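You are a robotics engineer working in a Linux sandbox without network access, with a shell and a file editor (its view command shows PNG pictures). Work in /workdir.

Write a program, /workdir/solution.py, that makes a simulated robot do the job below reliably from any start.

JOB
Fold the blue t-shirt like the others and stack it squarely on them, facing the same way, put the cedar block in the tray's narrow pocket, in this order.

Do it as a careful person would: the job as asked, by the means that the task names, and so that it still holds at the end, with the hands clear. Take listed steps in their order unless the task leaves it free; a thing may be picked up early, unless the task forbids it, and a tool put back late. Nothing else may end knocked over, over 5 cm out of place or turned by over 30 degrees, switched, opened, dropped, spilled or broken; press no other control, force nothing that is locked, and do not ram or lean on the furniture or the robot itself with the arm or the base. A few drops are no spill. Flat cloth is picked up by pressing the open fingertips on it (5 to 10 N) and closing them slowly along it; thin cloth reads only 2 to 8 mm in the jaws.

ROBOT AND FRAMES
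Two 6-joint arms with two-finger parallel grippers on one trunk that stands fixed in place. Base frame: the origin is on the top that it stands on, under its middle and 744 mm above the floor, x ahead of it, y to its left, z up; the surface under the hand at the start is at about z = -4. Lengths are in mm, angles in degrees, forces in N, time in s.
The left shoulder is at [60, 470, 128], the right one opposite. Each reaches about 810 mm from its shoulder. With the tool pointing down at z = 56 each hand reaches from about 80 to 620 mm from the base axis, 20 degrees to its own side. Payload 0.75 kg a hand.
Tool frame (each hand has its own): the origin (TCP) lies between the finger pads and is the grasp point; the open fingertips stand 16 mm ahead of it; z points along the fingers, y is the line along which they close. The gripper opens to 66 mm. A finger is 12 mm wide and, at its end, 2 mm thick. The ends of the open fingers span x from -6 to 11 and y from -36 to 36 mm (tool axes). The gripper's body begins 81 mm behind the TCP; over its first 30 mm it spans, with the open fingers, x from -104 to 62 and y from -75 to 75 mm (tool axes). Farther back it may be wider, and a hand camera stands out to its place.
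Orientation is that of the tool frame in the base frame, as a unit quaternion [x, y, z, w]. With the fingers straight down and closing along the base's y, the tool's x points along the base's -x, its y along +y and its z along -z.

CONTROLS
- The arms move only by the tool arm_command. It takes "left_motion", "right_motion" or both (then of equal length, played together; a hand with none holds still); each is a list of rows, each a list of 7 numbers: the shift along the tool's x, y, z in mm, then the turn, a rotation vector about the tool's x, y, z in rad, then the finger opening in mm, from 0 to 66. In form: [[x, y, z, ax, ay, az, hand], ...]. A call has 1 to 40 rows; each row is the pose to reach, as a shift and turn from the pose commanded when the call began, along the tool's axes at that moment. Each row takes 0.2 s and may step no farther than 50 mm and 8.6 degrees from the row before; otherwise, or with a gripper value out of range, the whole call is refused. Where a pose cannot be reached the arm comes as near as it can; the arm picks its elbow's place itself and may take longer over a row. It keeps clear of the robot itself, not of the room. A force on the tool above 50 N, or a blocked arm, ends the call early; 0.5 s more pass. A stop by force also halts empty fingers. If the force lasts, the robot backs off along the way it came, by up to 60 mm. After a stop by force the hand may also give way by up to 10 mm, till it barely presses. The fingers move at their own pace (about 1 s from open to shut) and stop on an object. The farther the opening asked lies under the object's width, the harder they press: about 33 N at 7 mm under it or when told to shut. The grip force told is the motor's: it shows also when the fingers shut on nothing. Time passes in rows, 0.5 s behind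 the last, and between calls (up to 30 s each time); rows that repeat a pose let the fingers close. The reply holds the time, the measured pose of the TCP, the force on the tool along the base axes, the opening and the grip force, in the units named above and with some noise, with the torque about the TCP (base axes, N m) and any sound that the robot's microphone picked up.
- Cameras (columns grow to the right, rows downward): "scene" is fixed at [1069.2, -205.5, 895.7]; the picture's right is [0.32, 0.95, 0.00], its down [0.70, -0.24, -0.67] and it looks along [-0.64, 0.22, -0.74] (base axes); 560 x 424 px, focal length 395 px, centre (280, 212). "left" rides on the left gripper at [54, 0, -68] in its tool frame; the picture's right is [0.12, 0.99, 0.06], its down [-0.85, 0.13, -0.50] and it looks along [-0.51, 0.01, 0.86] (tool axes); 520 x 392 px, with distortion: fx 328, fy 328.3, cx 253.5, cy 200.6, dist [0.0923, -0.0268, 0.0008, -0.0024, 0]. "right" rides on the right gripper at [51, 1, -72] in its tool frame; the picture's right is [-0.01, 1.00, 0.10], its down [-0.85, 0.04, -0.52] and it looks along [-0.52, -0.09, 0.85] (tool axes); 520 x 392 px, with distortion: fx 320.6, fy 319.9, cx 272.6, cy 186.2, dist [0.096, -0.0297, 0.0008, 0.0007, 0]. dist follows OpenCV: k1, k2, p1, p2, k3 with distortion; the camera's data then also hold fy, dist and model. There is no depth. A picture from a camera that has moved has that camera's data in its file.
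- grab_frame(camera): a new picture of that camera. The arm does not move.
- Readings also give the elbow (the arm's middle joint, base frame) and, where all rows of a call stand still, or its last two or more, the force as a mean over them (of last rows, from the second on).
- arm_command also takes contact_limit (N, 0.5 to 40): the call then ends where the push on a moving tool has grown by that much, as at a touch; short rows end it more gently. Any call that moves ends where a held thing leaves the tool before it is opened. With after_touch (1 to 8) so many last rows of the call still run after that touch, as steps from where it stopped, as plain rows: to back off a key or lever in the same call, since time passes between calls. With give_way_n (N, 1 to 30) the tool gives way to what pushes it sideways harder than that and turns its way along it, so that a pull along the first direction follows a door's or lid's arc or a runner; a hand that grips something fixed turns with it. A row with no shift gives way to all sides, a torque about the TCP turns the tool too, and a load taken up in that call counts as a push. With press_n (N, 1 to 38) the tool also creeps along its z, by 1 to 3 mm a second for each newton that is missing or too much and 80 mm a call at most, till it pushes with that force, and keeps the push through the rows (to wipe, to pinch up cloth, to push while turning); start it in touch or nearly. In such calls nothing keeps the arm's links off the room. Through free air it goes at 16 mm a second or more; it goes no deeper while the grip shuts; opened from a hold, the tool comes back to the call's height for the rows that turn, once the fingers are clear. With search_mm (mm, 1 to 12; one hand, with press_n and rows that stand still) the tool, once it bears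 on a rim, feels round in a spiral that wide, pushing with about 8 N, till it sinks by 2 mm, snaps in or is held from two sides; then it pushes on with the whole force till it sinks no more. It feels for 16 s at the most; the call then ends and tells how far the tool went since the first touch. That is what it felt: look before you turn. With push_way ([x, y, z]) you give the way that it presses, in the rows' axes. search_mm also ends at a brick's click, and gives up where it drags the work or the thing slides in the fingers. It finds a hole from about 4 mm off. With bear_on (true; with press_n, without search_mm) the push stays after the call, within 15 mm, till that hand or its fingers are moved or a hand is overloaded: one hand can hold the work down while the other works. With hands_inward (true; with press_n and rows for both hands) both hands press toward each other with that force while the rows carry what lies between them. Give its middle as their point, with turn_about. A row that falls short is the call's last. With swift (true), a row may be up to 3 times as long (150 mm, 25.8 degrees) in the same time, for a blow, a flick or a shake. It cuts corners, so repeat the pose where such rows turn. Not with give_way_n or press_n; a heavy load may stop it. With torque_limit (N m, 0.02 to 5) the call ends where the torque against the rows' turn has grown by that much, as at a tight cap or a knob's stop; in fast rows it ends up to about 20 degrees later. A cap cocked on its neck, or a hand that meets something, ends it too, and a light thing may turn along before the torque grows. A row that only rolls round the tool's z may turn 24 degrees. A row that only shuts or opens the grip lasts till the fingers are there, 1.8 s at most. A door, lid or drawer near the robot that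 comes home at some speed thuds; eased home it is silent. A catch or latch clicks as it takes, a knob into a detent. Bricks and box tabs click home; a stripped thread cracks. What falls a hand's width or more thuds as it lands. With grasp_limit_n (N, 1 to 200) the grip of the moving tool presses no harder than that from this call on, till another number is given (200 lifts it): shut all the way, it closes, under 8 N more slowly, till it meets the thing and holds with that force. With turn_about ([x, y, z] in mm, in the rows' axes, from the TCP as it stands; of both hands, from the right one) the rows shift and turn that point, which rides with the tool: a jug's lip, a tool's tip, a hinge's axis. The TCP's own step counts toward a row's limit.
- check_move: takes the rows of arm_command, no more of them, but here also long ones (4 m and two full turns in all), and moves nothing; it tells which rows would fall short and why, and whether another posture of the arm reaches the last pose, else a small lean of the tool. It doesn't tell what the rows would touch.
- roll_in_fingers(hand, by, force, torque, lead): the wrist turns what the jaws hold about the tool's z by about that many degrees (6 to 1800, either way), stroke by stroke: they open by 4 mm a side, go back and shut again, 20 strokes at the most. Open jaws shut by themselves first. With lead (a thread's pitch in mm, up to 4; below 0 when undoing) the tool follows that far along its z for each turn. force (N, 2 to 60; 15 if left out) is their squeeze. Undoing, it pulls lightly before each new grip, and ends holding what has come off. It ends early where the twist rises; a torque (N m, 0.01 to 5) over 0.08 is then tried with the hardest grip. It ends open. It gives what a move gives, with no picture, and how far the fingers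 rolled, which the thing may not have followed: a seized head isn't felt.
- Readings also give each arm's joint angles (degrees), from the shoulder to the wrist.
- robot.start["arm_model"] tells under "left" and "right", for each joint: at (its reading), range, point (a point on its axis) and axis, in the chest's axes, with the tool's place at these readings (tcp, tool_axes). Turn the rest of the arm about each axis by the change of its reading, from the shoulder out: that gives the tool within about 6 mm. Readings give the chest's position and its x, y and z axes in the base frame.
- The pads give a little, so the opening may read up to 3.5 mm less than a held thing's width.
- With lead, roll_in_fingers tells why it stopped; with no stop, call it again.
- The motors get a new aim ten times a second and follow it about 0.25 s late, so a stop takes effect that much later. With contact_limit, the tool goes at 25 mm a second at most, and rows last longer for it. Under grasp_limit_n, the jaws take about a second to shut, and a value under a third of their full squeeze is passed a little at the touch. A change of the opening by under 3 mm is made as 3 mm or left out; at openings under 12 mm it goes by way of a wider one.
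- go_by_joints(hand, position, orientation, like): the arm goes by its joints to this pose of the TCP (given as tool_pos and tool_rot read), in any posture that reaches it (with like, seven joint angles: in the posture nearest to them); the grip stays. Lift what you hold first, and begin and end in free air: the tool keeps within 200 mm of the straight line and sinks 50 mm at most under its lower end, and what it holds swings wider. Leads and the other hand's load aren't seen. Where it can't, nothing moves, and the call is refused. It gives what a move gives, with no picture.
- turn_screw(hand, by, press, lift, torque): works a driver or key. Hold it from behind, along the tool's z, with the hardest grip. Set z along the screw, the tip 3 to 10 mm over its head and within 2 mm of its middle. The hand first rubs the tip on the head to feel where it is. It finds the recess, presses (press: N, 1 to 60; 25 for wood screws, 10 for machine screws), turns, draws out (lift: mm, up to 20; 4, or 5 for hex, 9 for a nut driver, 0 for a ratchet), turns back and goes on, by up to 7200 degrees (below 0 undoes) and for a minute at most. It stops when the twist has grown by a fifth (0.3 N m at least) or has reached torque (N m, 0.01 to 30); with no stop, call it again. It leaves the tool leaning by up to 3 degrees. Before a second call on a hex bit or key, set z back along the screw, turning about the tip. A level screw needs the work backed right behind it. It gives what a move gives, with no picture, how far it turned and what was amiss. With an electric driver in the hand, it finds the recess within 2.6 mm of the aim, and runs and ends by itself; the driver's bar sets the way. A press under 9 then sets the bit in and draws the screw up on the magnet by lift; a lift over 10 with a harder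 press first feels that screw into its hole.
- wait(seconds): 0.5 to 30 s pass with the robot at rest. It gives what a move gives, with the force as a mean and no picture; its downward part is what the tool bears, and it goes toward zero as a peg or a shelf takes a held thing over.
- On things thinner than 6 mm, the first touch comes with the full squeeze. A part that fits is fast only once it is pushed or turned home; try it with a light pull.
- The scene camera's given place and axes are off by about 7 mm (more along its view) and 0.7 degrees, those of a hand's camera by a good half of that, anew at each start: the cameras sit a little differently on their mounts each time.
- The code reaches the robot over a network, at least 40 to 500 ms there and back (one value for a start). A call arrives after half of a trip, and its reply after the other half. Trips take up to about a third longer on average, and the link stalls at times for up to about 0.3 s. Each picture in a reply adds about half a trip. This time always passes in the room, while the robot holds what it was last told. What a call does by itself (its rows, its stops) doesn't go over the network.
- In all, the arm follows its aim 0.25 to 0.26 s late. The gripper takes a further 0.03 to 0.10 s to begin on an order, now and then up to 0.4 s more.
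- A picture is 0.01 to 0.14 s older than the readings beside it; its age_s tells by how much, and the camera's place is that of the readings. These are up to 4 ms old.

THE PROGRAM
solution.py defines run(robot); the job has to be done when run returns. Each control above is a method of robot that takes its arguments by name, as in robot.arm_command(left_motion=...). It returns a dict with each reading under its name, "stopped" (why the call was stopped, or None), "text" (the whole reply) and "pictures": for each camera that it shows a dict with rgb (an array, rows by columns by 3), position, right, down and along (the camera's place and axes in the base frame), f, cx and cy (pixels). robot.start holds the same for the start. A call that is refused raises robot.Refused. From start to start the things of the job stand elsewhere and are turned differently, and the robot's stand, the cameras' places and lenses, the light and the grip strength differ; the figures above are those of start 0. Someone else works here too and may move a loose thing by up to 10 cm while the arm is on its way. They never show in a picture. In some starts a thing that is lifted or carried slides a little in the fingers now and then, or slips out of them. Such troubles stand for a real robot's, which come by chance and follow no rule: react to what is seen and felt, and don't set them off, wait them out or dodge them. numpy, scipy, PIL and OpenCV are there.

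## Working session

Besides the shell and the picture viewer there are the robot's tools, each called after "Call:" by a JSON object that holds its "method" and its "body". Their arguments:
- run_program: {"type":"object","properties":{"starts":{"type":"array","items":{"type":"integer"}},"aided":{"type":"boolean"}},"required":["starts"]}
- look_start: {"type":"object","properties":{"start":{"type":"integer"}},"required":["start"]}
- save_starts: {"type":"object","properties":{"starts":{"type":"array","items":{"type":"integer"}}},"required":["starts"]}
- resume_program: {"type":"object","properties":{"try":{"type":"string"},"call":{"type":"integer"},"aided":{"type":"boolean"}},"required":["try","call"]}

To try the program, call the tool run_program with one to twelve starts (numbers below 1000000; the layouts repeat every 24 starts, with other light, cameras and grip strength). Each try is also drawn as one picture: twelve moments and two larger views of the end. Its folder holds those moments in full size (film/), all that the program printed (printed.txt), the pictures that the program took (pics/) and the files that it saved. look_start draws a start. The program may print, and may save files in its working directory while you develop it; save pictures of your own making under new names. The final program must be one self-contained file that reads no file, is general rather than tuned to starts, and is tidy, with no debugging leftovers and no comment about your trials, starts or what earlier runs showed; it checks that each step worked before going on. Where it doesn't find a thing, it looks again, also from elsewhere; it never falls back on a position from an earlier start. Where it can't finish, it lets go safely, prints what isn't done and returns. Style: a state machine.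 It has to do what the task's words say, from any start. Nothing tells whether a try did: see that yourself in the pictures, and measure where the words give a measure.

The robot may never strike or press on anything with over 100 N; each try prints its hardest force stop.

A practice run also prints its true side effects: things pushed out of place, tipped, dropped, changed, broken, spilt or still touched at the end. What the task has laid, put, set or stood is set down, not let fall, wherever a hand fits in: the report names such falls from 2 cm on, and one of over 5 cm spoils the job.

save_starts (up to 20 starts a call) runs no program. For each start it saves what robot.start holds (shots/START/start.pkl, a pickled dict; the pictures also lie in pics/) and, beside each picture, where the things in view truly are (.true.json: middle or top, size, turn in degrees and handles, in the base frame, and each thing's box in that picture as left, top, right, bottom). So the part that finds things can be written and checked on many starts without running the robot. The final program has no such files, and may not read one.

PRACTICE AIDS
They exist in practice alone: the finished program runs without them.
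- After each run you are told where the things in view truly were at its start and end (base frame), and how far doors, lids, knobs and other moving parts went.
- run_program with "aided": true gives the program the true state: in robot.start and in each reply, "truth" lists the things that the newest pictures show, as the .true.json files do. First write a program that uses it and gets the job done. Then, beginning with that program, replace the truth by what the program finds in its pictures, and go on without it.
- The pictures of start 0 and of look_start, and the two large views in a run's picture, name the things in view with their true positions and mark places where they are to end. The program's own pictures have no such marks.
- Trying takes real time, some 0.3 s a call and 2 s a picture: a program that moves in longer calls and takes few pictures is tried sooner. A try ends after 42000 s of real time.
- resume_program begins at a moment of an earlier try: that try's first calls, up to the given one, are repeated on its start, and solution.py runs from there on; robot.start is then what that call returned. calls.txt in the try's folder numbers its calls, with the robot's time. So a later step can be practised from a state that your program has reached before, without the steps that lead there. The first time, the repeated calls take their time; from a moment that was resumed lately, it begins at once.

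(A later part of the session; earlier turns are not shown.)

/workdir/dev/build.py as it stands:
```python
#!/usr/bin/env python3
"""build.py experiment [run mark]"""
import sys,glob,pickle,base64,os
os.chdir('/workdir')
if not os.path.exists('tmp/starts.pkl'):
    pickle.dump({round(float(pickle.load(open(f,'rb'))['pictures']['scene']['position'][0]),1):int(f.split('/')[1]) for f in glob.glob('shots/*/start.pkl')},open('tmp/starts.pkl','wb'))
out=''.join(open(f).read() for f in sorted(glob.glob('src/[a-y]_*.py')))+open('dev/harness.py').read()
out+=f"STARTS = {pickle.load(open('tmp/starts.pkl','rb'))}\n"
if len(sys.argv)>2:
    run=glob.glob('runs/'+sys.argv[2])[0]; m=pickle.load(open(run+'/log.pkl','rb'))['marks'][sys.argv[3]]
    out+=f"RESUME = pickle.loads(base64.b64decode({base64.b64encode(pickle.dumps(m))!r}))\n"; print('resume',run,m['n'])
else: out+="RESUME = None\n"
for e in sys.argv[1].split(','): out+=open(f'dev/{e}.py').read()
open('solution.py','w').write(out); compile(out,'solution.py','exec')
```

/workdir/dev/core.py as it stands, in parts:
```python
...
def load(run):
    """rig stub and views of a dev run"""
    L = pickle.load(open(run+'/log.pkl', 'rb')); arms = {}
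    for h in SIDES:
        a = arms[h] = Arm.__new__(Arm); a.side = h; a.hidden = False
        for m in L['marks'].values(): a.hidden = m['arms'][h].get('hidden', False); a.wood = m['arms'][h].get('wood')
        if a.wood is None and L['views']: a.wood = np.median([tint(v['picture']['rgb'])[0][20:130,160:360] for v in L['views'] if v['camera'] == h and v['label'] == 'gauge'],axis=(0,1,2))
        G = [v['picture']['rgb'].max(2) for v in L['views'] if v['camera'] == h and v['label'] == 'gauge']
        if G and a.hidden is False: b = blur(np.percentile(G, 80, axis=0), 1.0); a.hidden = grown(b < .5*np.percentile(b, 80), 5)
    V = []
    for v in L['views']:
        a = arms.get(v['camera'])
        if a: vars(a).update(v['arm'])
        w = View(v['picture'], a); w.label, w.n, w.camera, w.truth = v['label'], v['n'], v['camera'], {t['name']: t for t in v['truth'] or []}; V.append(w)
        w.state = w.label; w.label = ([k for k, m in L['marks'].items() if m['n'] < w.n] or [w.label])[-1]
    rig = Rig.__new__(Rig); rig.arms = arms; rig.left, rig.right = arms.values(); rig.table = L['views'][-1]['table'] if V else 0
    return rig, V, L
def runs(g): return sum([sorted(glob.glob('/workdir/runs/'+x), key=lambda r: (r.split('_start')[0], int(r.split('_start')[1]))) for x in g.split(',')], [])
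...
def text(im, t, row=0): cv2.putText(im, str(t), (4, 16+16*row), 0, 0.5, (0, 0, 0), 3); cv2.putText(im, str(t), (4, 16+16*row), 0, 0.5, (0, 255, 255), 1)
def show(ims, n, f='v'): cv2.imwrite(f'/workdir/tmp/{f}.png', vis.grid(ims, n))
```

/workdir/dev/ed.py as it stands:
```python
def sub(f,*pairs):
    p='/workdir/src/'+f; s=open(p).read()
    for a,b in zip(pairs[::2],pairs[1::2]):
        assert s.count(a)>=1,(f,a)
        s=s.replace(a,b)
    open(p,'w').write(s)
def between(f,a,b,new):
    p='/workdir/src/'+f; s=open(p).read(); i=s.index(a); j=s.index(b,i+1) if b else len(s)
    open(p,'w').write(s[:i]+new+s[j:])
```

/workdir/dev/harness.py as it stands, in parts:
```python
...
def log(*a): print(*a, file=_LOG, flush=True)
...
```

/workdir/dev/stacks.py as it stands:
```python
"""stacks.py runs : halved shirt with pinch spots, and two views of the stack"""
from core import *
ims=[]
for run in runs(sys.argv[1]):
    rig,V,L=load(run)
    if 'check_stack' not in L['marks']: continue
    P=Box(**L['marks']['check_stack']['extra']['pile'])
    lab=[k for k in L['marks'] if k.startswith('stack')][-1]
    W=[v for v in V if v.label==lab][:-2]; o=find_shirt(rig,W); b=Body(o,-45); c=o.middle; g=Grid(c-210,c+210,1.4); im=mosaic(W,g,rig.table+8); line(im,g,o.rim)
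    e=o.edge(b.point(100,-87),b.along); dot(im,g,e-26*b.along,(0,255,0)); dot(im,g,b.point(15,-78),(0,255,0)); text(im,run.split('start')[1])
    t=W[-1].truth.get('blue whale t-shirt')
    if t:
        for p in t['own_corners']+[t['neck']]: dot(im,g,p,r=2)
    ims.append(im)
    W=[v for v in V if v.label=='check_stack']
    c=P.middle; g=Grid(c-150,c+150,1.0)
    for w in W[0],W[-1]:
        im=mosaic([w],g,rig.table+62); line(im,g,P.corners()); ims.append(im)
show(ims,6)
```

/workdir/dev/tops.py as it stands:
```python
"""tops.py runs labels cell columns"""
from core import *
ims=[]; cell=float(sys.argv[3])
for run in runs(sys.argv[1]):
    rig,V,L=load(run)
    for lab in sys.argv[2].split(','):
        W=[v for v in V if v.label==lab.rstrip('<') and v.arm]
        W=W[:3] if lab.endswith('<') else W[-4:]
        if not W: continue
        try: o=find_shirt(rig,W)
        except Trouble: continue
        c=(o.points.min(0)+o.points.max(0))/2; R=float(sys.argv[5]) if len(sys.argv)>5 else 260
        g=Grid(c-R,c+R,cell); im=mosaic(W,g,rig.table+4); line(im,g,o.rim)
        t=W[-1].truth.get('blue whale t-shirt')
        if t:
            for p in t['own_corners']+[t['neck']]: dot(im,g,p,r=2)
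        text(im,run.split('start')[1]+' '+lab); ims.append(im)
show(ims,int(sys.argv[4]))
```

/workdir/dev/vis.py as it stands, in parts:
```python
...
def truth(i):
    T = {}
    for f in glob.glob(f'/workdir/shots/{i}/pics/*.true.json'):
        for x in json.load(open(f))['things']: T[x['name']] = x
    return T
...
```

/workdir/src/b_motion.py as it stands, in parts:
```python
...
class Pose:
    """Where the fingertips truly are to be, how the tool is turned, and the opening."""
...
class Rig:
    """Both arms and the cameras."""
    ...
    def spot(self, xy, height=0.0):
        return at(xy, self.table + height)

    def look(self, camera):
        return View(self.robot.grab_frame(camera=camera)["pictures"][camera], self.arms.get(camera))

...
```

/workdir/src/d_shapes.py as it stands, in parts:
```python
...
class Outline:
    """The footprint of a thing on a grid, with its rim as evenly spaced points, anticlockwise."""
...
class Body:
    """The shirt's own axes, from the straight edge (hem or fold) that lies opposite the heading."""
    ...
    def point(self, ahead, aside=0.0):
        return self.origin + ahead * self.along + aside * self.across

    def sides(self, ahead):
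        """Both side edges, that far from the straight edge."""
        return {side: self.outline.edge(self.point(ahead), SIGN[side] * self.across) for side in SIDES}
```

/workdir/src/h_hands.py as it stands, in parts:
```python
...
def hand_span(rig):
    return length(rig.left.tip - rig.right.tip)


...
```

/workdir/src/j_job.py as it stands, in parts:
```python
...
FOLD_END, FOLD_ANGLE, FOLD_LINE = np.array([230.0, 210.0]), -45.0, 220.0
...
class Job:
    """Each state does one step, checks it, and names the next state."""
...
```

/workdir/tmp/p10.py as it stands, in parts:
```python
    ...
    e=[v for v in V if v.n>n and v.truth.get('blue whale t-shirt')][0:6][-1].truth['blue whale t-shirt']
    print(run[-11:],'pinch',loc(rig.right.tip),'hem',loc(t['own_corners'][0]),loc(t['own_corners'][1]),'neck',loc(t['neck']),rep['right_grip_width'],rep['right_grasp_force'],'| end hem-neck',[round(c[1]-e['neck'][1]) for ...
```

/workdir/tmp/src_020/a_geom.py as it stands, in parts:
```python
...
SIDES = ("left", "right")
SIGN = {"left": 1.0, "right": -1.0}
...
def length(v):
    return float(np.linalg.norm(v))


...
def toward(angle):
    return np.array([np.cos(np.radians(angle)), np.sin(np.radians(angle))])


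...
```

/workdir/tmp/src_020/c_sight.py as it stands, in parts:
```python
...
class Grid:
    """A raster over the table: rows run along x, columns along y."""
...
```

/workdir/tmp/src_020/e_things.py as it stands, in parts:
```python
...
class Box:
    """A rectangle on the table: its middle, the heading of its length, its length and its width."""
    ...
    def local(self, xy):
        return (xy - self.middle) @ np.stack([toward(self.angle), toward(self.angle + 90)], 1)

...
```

View /workdir/tmp/v.png

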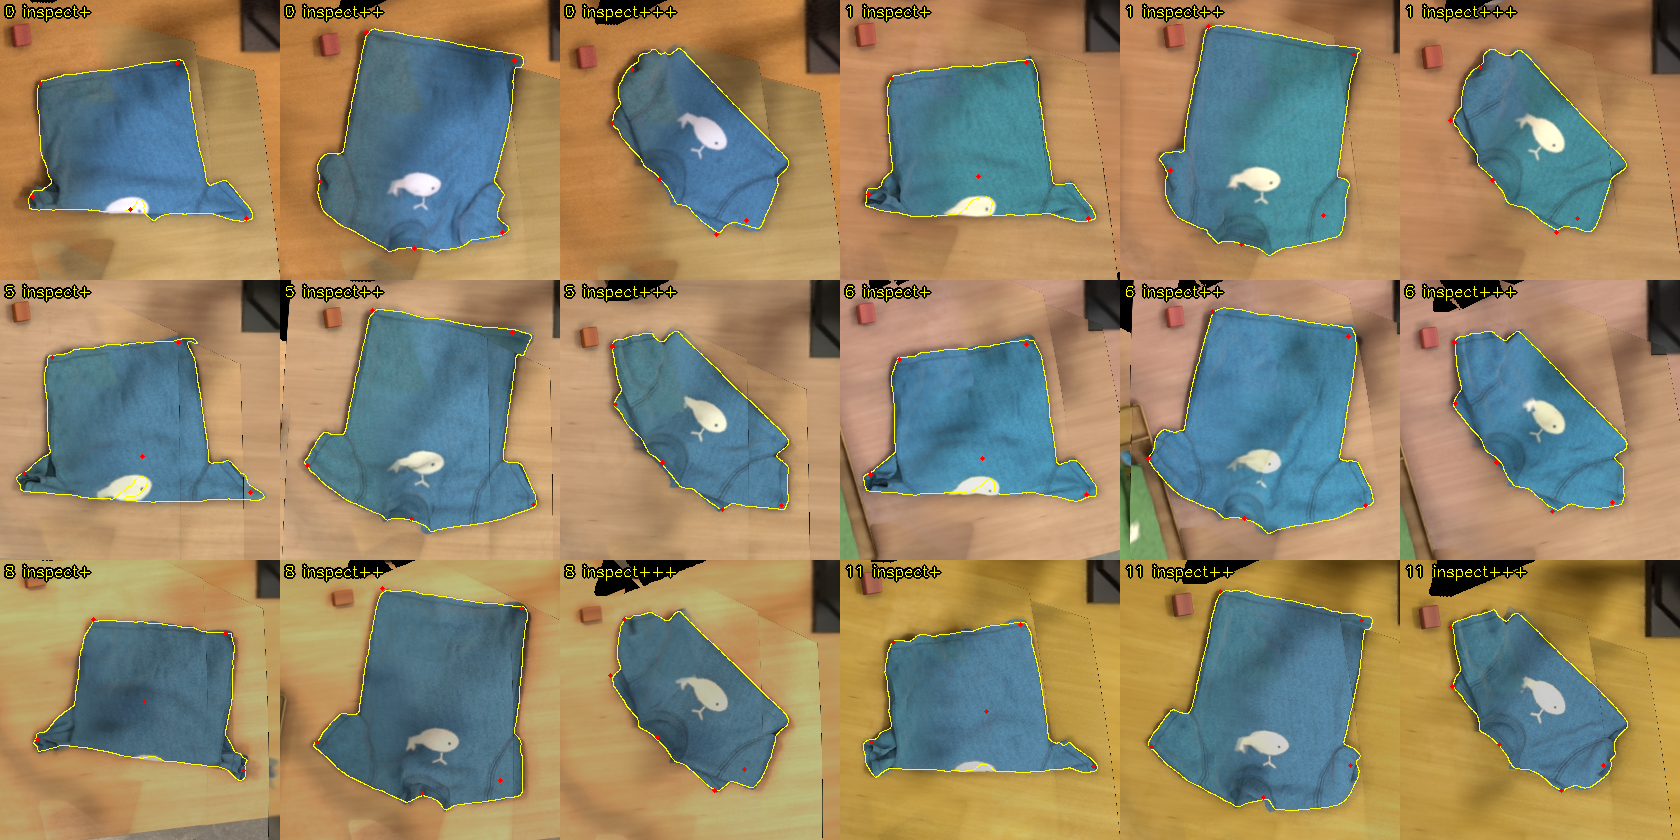

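```bash
cd /workdir && sed -i 's/else W\[-4:\]/else W[-6:]/' dev/tops.py && python3 - <<'E'
import sys; sys.path.insert(0,'dev')
from ed import *
between('d_shapes.py','        for _ in range(2):\n            self.corners','        self.width =','''        angles = angle + np.arange(-30, 30.1, 0.5)
        ahead = outline.rim @ toward(angles)
        nearness = np.exp(-np.abs(ahead - np.percentile(ahead, 5, axis=0)) / 12.0)
        self.angle = angle = angles[nearness.sum(0).argmax()]
        self.along, self.across = toward(angle), toward(angle + 90)
        band = outline.rim[outline.rim @ self.along < np.percentile(outline.rim @ self.along, 5) + 22]
        self.corners = {side: band[np.argmax(band @ toward(angle + 140 * SIGN[side]))] for side in SIDES}
''')
E
cat > dev/bodies.py <<'E'
from core import *
for run in runs(sys.argv[1]):
    L=pickle.load(open(run+'/log.pkl','rb')); K=list(L['marks']); out=[]
    for a,b,c in zip(K,K[1:],K[2:]):
        v=L['marks'][c]['extra'].get('shirt')
        if not b.startswith('inspect') or v is None or a.startswith('draw'): continue
        o=Outline(Grid(v[0], v[0]+(np.array(v[3])-.5)*v[1], v[1]), np.unpackbits(v[2])[:np.prod(v[3])].reshape(v[3]) > 0)
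        B=Body(o,-45 if a.startswith('halve') else 0)
        out.append(f"{a[:3]} A{o.area/1000:.0f} {B.angle:.0f}° w{B.width:.0f} v{B.waviness:.0f} l{B.long:.0f}"+(f" c{length(np.subtract(*B.sides(FOLD_LINE).values())):.0f}" if a.startswith('lay') else ''))
    print(run.split('start')[1],' | '.join(out[:int(sys.argv[2])]))
E
python3 dev/bodies.py '028*' 3; python3 dev/stacks.py '028*'; for s in 2 3 7 10 21 23; do awk '/^== stack/{p=1} p' runs/028_start$s/dev.txt | grep -A2 press_n | tail -2 | sed 's/.*w=/w=/' | tr '\n' ' '; grep "~ folded" runs/028_start$s/dev.txt | tail -2 | tr '\n' ' '; echo; done
```

```text
0 spr A96 8° w286 v5 l339 | lay A134 -10° w298 v2 l434 c314 | hal A76 -46° w319 v1 l220
1 spr A99 6° w280 v4 l334 | lay A135 -11° w303 v3 l436 c317 | hal A74 -46° w314 v1 l229
2 spr A99 7° w276 v5 l323 | lay A135 -10° w282 v3 l421 c320 | hal A76 -44° w321 v6 l222
3 spr A95 1° w281 v5 l304 | lay A133 -11° w285 v3 l429 c314 | hal A75 -44° w313 v2 l218
5 spr A106 5° w276 v7 l335 | lay A139 -10° w279 v5 l422 c321 | hal A78 -44° w317 v2 l218
6 spr A99 6° w273 v6 l331 | lay A139 -10° w275 v1 l430 c318 | hal A78 -45° w318 v2 l222
7 spr A94 8° w277 v4 l328 | lay A132 -12° w292 v3 l432 c312 | hal A70 -46° w313 v1 l226
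8 spr A88 -7° w277 v4 l291 | lay A135 -8° w284 v5 l423 c315 | hal A75 -44° w314 v3 l220
10 spr A94 0° w282 v9 l285 | lay A139 -12° w284 v3 l447 c320 | hal A78 -44° w317 v3 l230
11 spr A93 8° w270 v6 l318 | lay A136 -12° w288 v4 l425 c315 | hal A76 -42° w315 v6 l228
21 spr A98 7° w291 v4 l333 | lay A131 -10° w294 v3 l420 c315 | hal A73 -44° w309 v2 l223
23 spr A94 6° w268 v11 l313 | lay A139 -10° w272 v5 l430 c320 | hal A77 -45° w312 v4 l228
w=3.8 g=10.7 w=4.1 g=33.6     ~ folded_shirt (Box([ 335.4 -181.6] -184.4° 173x251), np.float64(68.0))     ~ folded_shirt (Box([ 335.  -181.1] -184.8° 172x253), np.float64(66.0)) 
w=3.0 g=4.7 w=3.9 g=23.3     ~ folded_shirt (Box([ 351.9 -207.8] -95.8° 216x180), np.float64(38.0))     ~ folded_shirt (Box([ 348.6 -213. ] -97.0° 206x157), np.float64(80.0)) 
w=4.0 g=33.4 w=4.4 g=21.4     ~ folded_shirt (Box([ 343.5 -205.3] -90.7° 213x178), np.float64(38.0))     ~ folded_shirt (Box([ 334.6 -205.9] -91.4° 214x190), np.float64(62.0)) 
w=4.4 g=7.4 w=3.8 g=29.5     ~ folded_shirt (Box([ 342.8 -203.6] -91.8° 217x179), np.float64(38.0))     ~ folded_shirt (Box([ 331.8 -205.6] -88.6° 233x174), np.float64(66.0)) 
w=4.3 g=7.7 w=4.3 g=26.0     ~ folded_shirt (Box([ 343.  -221.8] -95.0° 213x178), np.float64(40.0))     ~ folded_shirt (Box([ 340.8 -221.5] -97.1° 207x177), np.float64(72.0)) 
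w=4.8 g=33.4 w=4.2 g=32.5     ~ folded_shirt (Box([ 353.2 -203. ] -96.8° 216x179), np.float64(38.0))     ~ folded_shirt (Box([ 344.8 -197.4] -100.9° 212x191), np.float64(74.0)) 
```

View /workdir/tmp/v.png

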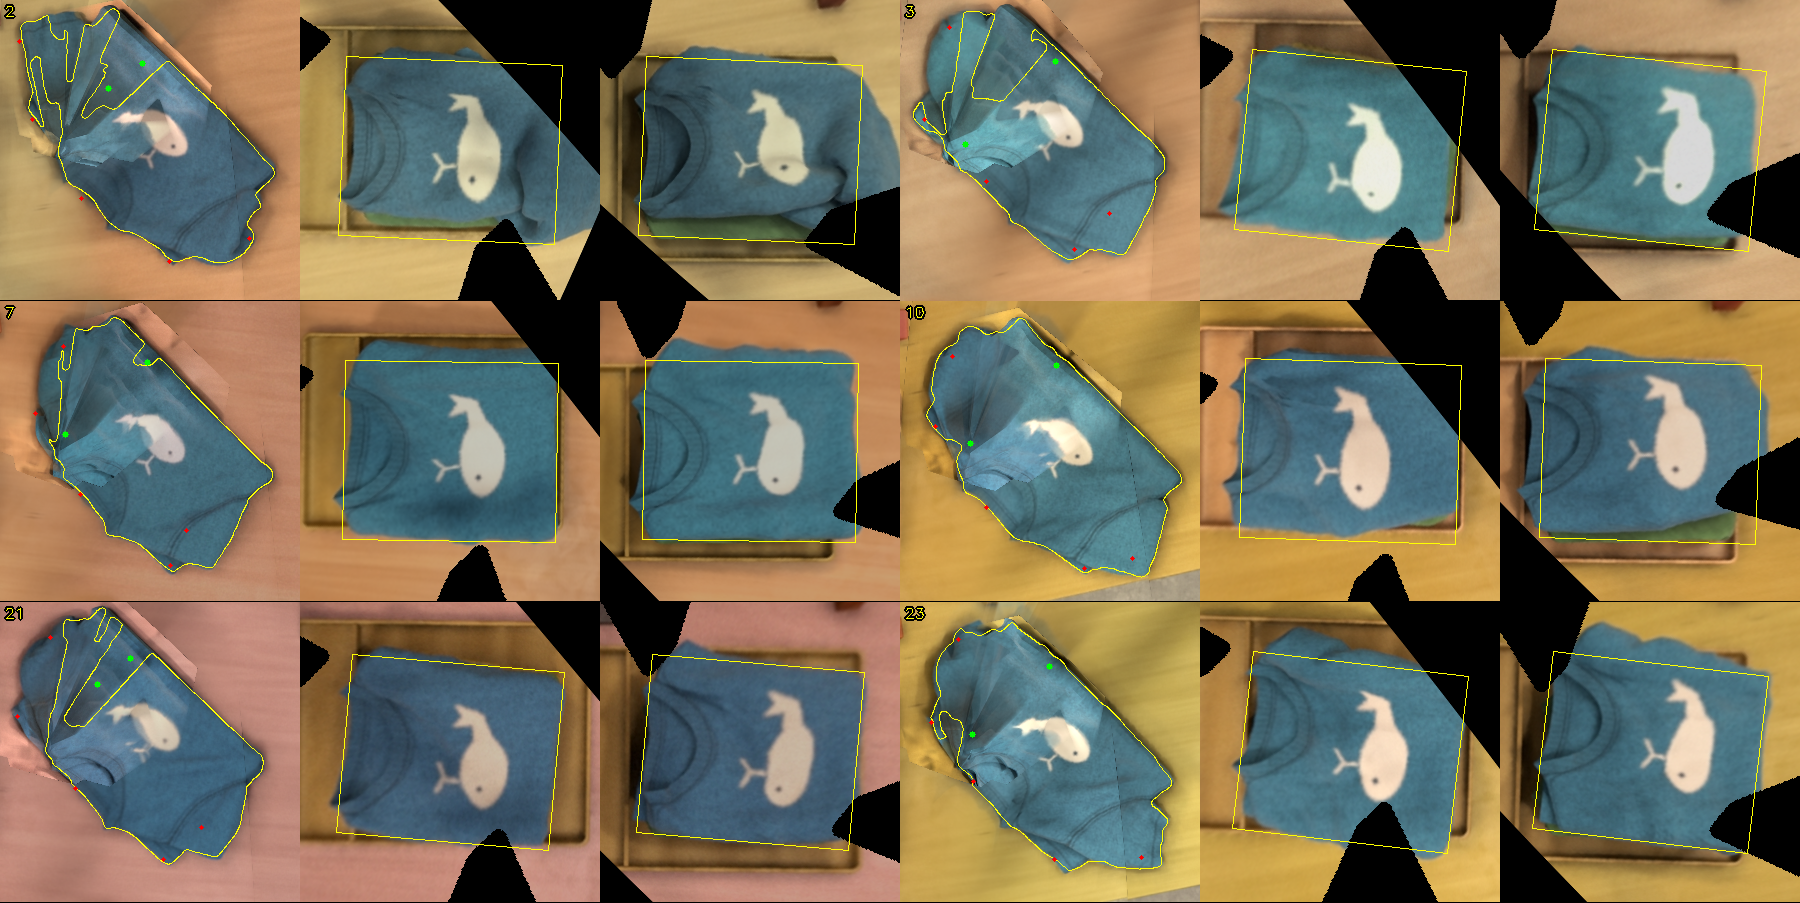

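```bash
cd /workdir && sed -i "s/v.label==lab\]\[:-2\]/v.label==lab][:6]/" dev/stacks.py && cat > dev/pinches.py <<'E'
from core import *
ims=[]; sc=float(sys.argv[2])
for run in runs(sys.argv[1]):
    rig,V,L=load(run)
    W=[v for v in V if v.label=='stack' and v.camera=='right'][3:]
    for k in eval(sys.argv[3]):
        if k>=len(W): continue
        im=cv2.resize(W[k].rgb[:260,:,::-1].astype(np.uint8),None,fx=sc,fy=sc,interpolation=cv2.INTER_AREA); text(im,run.split('start')[1]+' '+str(W[k].truth['blue whale t-shirt']['own_corners'][1] if W[k].truth else '')); ims.append(im)
show(ims,int(sys.argv[4]))
E
python3 dev/pinches.py '028*' 0.58 0,1,2 6
```

```text
(no output)
```

View /workdir/tmp/v.png

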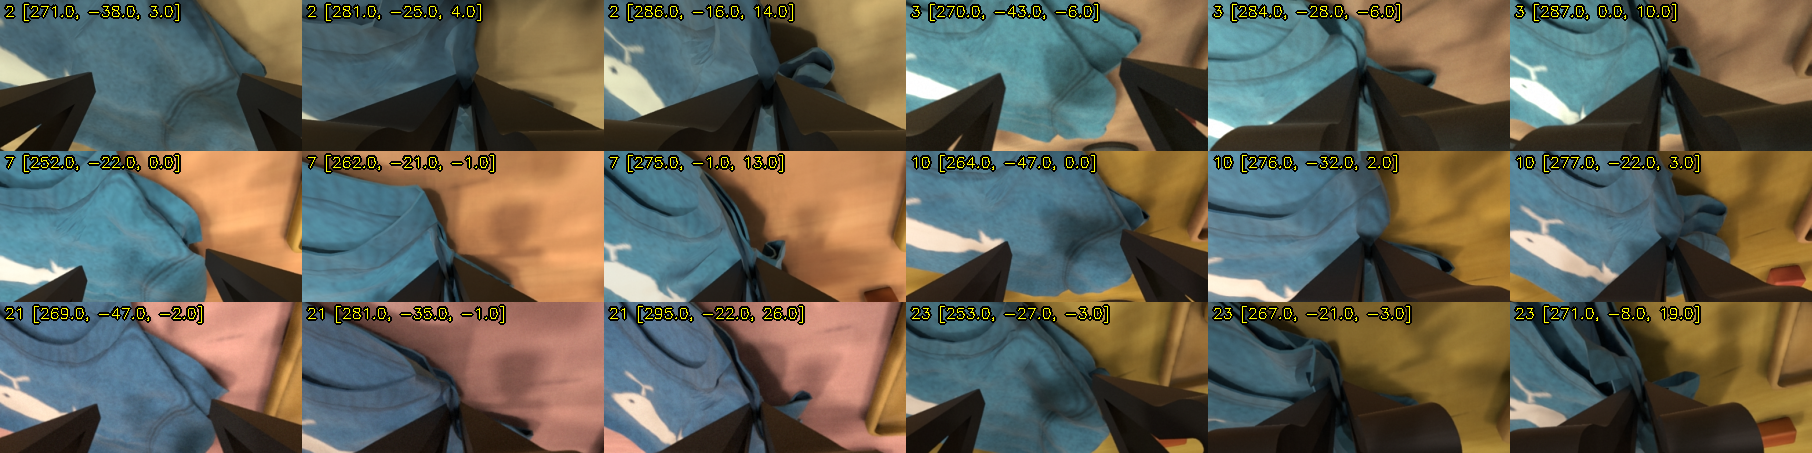

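```bash
cd /workdir && for s in 2 3 7 10 21 23; do awk '/^== stack/{p=1} p' runs/028_start$s/dev.txt | grep -A8 press_n | grep -E "^    [lr]" | sed 's/ \[.*F=/ /' | tr '\n' ' '; echo; done;  awk '/^== stack/{p=1} p' runs/028_start2/dev.txt | grep -A11 press_n | cut -c1-130; python3 dev/pinches.py 028_start2,028_start10 1.1 0,1,2 3
```

```text
    l [-1.0, 2.2, 9.9] w=3.8 g=10.7     r [-1.4, -3.3, 10.3] w=4.1 g=33.6     l [0.7, -0.4, -3.7] w=3.5 g=10.4     r [0.2, -0.6, -2.4] w=4.1 g=33.0     l [-2.7, 6.6, -6.3] w=3.5 g=10.2     r [2.6, 2.1, 4.9] w=3.2 g=33.5 
    l [-1.0, 2.5, 9.0] w=3.0 g=4.7     r [-0.4, -1.0, 10.8] w=3.9 g=23.3     l [-0.7, -1.7, -2.5] w=2.5 g=3.7     r [-0.1, 0.0, -2.9] w=3.9 g=23.0     l [-3.5, 7.6, -4.8] w=2.5 g=3.8     r [3.0, 3.3, 4.0] w=3.7 g=22.6 
    l [-1.0, 3.3, 10.6] w=4.0 g=33.4     r [0.4, 0.3, 10.0] w=4.4 g=21.4     l [1.2, -0.3, -3.0] w=3.6 g=33.5     r [0.8, 0.4, -3.3] w=4.4 g=21.1     l [-3.2, 7.8, -6.2] w=3.6 g=32.8     r [3.7, 3.7, 3.3] w=4.0 g=20.3 
    l [-0.9, 3.5, 9.6] w=4.4 g=7.4     r [0.8, 0.8, 9.9] w=3.8 g=29.5     l [0.8, -0.1, -4.2] w=3.6 g=5.3     r [1.3, 2.0, -2.7] w=3.6 g=30.2     l [-2.6, 9.1, -6.0] w=3.2 g=4.3     r [2.2, 3.0, 2.1] w=3.2 g=30.0 
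    l [-1.2, 1.2, 10.9] w=4.3 g=7.7     r [2.8, 2.5, 10.0] w=4.3 g=26.0     l [-0.1, 0.4, -2.8] w=4.0 g=6.9     r [0.3, 0.9, -3.0] w=4.2 g=25.6     l [-3.0, 7.0, -4.0] w=3.8 g=6.5     r [2.3, 4.6, 3.8] w=3.9 g=26.0 
    l [-0.7, 2.6, 10.7] w=4.8 g=33.4     r [-0.6, 0.1, 10.3] w=4.2 g=32.5     l [-0.4, 0.4, -2.8] w=4.8 g=33.6     r [1.1, 0.7, -3.4] w=4.2 g=33.0     l [-3.3, 8.1, -6.0] w=4.5 g=32.3     r [2.1, 3.5, 3.1] w=3.6 g=32.3 
[185] stack rows=6 t=259.6 real=1223 {'press_n': 8.0}  
    l [193.7 136.7   1. ] d=[ 2.4 -3.3 -6.3] yaw=-49 lean=[ 12. -14.] F=[-1.0, 2.2, 9.9] w=3.8 g=10.7
    r [298.3  20.7   1.2] d=[-1.3  5.6 -6. ] yaw=166 lean=[-16.  10.] F=[-1.4, -3.3, 10.3] w=4.1 g=33.6
[187] stack rows=2 t=260.7 real=1249   
    l [193.7 135.7  60.3] d=[ 0.8 -1.6  1.3] yaw=-49 lean=[ 12. -14.] F=[0.7, -0.4, -3.7] w=3.5 g=10.4
    r [295.   18.4  47.7] d=[-1.   1.  -6.8] yaw=166 lean=[-16.  10.] F=[0.2, -0.6, -2.4] w=4.1 g=33.0
[190] stack rows=19 t=265.4 real=1353   
    l [ 262.  -112.7  377.1] d=[-1.2 -1.8 -0.2] yaw=-92 lean=[ 12. -54.] F=[-2.7, 6.6, -6.3] w=3.5 g=10.2
    r [ 260.2 -269.9  377.9] d=[-2.4 -1.4 -4.4] yaw=88 lean=[ 1. 18.] F=[2.6, 2.1, 4.9] w=3.2 g=33.5
[191] stack rows=21 t=270.2 real=1490   
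    l [ 251.9 -111.6  124.4] d=[-0.4 -1.2 -2.9] yaw=-92 lean=[  9. -18.] F=[1.5, -0.2, -2.7] w=23.5 g=0.0
    r [ 243.4 -268.1  124.6] d=[-1.2 -0.3 -2.7] yaw=88 lean=[11. 18.] F=[-0.5, -0.4, -1.7] w=24.1 g=0.0
```

View /workdir/tmp/v.png

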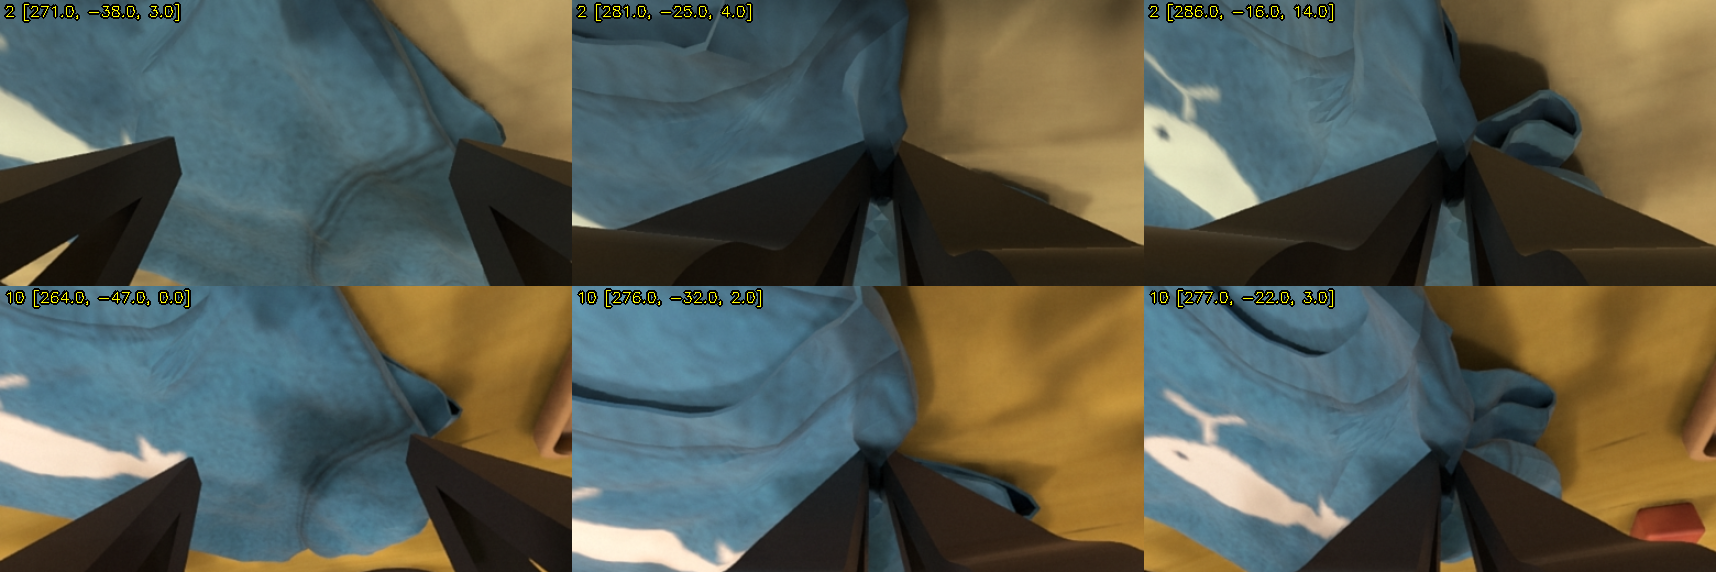

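```bash
cd /workdir && ls runs/028_start3/film | tr '\n' ' '; python3 -c "
import cv2,glob
for f in sorted(glob.glob('runs/028_start3/film/*'))[-3:]+['runs/028_start3/film.png']: print(f,cv2.imread(f).shape)"; cat dev/piles.py
```

```text
00_0s.png 01_17s.png 02_42s.png 03_65s.png 04_86s.png 05_110s.png 06_134s.png 07_175s.png 08_216s.png 09_256s.png 10_316s.png 11_372s.png runs/028_start3/film/09_256s.png (400, 640, 3)
runs/028_start3/film/10_316s.png (400, 640, 3)
runs/028_start3/film/11_372s.png (400, 640, 3)
runs/028_start3/film.png (1000, 1280, 3)
"""piles.py runs label: last views over the pile"""
from core import *
ims=[]
for run in runs(sys.argv[1]):
    rig,V,L=load(run)
    W=[v for v in V if v.label==sys.argv[2] and v.arm][-4:]
    if len(W)<4: continue
    T={}
    for v in V: T.update(v.truth)
    t=T['folded green t-shirt']; c=np.array(t['centre'][:2]); g=Grid(c-190,c+190,1.2)
    im=mosaic(W[:1],g,rig.table+52)
    for p in t['corners']: dot(im,g,p,(0,255,0),2)
    for p in T['blue whale t-shirt']['own_corners']: dot(im,g,p,r=2)
    text(im,run.split('start')[1]); ims.append(im)
show(ims,5)
```

View /workdir/runs/028_start3/film.png

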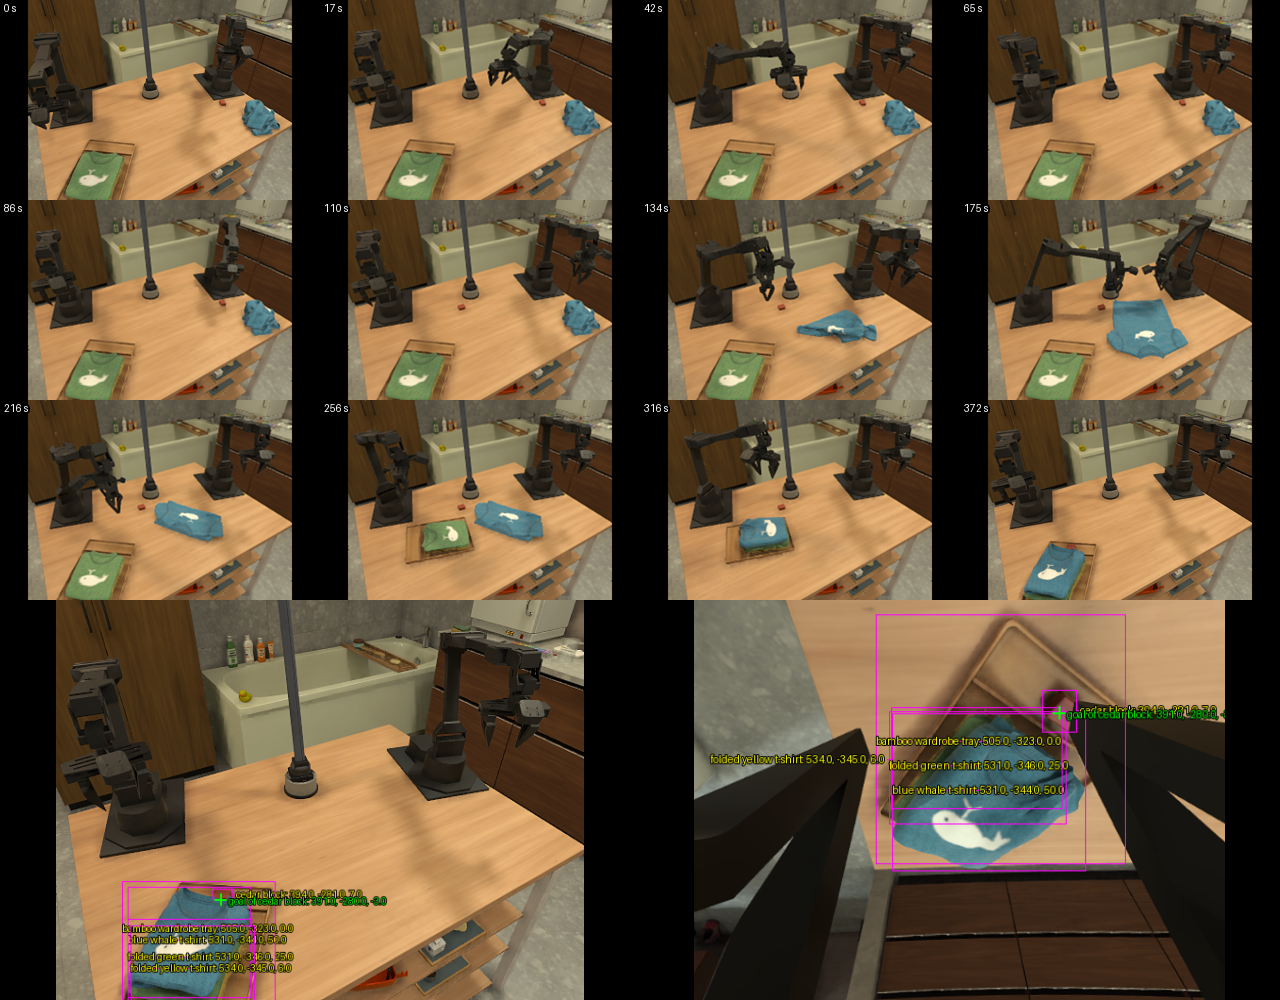

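```bash
cd /workdir && python3 - <<'E'
import sys; sys.path.insert(0,'dev')
from core import *
rig,V,L=load('runs/028_start3'); w=[v for v in V if v.label=='check_stack'][-1]
for k in('blue whale t-shirt','folded green t-shirt'): print(w.truth[k])
ims=[]
for run in runs('028_start3,028_start7,028_start10,028_start23,020_start24'):
    rig,V,L=load(run); P=Box(**L['marks']['check_stack']['extra']['pile'])
    W=[v for v in V if v.label=='return_tray'][-1:]
    ims+=[W[0].rgb[100:,:,::-1].astype(np.uint8)]
show(ims,3)
E
```

```text
{'name': 'blue whale t-shirt', 'centre': [343.0, -209.0, 50.0], 'corners': [[424.0, -111.0, 52.0], [277.0, -106.0, 54.0], [254.0, -304.0, 50.0], [407.0, -325.0, 42.0]], 'top_z': 73.0, 'own_corners': [[326.0, -300.0, 38.0], [276.0, -286.0, 48.0], [370.0, -249.0, 48.0], [294.0, -202.0, 36.0]], 'lies_open': 0.25, 'neck': [343.0, -318.0, 50.0]}
{'name': 'folded green t-shirt', 'centre': [345.0, -208.0, 26.0], 'corners': [[427.0, -102.0, 28.0], [287.0, -87.0, 28.0], [241.0, -286.0, 16.0], [427.0, -307.0, 15.0]], 'top_z': 37.0}
```

```bash
cd /workdir && cat > dev/quality.py <<'E'
from core import *
A=[]
for run in runs(sys.argv[1]):
    L=pickle.load(open(run+'/log.pkl','rb'))
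    K=[k for k in L['marks'] if k.startswith('check_stack')]
    if not K: continue
    m=L['marks'][K[-1]]; P=Box(**m['extra']['pile'])
    T={t['name']:t for v in L['views'] if m['n']<v['n']<m['n']+10 for t in v['truth'] or []}
    if not T: continue
    b,g=T['blue whale t-shirt'],T['folded green t-shirt']; P=replace(P,middle=np.array(g['centre'][:2]))
    loc=lambda p:np.round(P.local(np.array(p)[...,:2])).astype(int)
    c=loc(b['corners']); c=c[np.argsort(np.arctan2(c[:,1],c[:,0]))]
    W=[f"{rep['right_grip_width']}" for n,lab,kw,rep in L['calls'] if lab=='stack' and rep['right_grip_width']<10]
    print(run.split('/')[-1].replace('start',''),' '.join(f'({x:4},{y:4})' for x,y in c),'mid',loc(b['centre']),'neck',loc(b['neck']),'thick',b['top_z']-g['top_z'],'hem',loc(b['own_corners'])[:2,0],*W)
    if loc(b['own_corners'])[:2,0].min()>20: A.append(np.r_[c.ravel(),loc(b['centre']),loc(b['neck']),b['top_z']-g['top_z']])
print(np.mean(A,0).round(),'\n',np.std(A,0).round())
E
python3 dev/quality.py '020*,023*,028*'
```

```text
020_4 (-107, -81) (  94, -84) (  84,  96) (-121,  81) mid [-13   5] neck [95 10] thick 29.0 hem [72 85] 4.4 3.9
020_7 ( -97, -85) ( 100, -86) (  90,  76) (-128,  85) mid [-35  10] neck [105  -8] thick 48.0 hem [ -2 -45] 3.6 3.2
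020_14 (-111, -79) (  91, -91) (  94,  83) (-110,  70) mid [-10  -1] neck [104  -9] thick 41.0 hem [76 42] 4.8 4.3
020_18 (-110, -82) (  93, -81) (  93,  90) (-121,  76) mid [-14   2] neck [101   3] thick 41.0 hem [64 74] 4.0 3.2
020_21 (-120, -68) (  70, -91) (  92,  57) (-136,  76) mid [-53   6] neck [78  3] thick 50.0 hem [-39 -30] 4.0 3.6
020_24 (-102, -83) (  94, -92) (  87,  86) (-117,  86) mid [-14  -1] neck [95  6] thick 33.0 hem [72 97] 4.0 3.8
023_7 (-111, -74) (  74, -97) (  84,  73) (-117,  91) mid [-23   1] neck [ 89 -18] thick 37.0 hem [40 69] 4.0 4.4 4.0 4.0 4.4 4.0
028_2 (-165, -30) (  92, -80) ( 111,  53) (-169,  78) mid [-52   3] neck [99  0] thick 55.0 hem [-148 -108] 4.1 4.1 3.2
028_3 ( -95, -78) ( 105, -81) ( 110,  74) (-105,  69) mid [ 1 -2] neck [110   9] thick 36.0 hem [93 85] 3.9 3.9 3.7
028_7 (-107, -96) (  79,-105) (  96,  87) (-108,  87) mid [-9 -8] neck [103  -3] thick 36.0 hem [88 70] 4.4 4.4 4.0
028_10 ( -97, -84) ( 110, -77) ( 108,  78) (-109,  49) mid [-5 -4] neck [115  -7] thick 41.0 hem [87 41] 3.8 3.6 3.2
028_21 (-110, -72) (  94, -83) ( 110,  77) ( -99,  80) mid [-5 -2] neck [102   1] thick 39.0 hem [100  82] 4.3 4.2 3.9
028_23 (-111, -82) (  65,-116) ( 100,  81) ( -95,  93) mid [-7 -8] neck [101 -24] thick 40.0 hem [91 66] 4.2 4.2 3.6
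[-106.  -81.   90.  -91.   97.   82. -110.   78.  -10.   -2.  102.   -3.   37.] 
 [ 6.  6. 13. 12. 10.  7.  8. 12.  6.  4.  7. 11.  4.]
```

```bash
cd /workdir && python3 - <<'E'
import sys; sys.path.insert(0,'dev')
from ed import *
between('j_job.py','        half = hand_span(rig) / 2 + 1','        for part in (poses','''        half = hand_span(rig) / 2
        start, end = (fold + collar) / 2, pile.point(19 - pile.long / 2 + half)

        def hands(middle, angle, floor, left, right, slack, lean=0.0, grip=0.0):
            along, across = toward(angle), toward(angle + 90)
            return [Pose(rig.spot(middle - SIGN[side] * (half - slack / 2) * along + aside * across, floor + height),
                         angle + 90 - 90 * SIGN[side], grip, lean * across + SIGN[side] * slant * along)
                    for side, (aside, height) in zip(SIDES, (left, right))]

        lift = [((30, 120), (30, 120), 4), ((60, 360), (60, 360), 6)]
        lay = [((-82, 343), (-76, 348), 9), ((136, 123), (162, 138), 8), ((136, 123), (162, 138), 8), ((18, 103), (19, 118), 5, 5),
               ((-55, 53), (-55, 61), 3, 10), ((-83, 21), (-80, 21), 0, 12), ((-83, 25), (-80, 25), 0, 12, 24.0),
               ((-92, 93), (-88, 93), 0, 10, 24.0)]
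        poses = ([hands(start, angle, 0.0, *station) for station in lift]
                 + [hands(end, pile.angle, self.pile_height, *station) for station in lay])
''')
E
cat > dev/g4.py <<'E'
_move = Rig.move
def move(rig, ways, **k):
    if rig.robot.label == 'stack' and k.get('pace') == 44:
        for i in range(len(ways['left'])):
            r = _move(rig, {s: [w[i]] for s, w in ways.items()}, **k); rig.look('scene'); rig.look('right')
        return r
    return _move(rig, ways, **k)
Rig.move = move
E
cat > dev/short.py <<'E'
Job.return_tray = lambda s: 'done'
E
python3 dev/build.py g4,short,probe 028_start2 stack
```

```text
resume runs/028_start2 170
```

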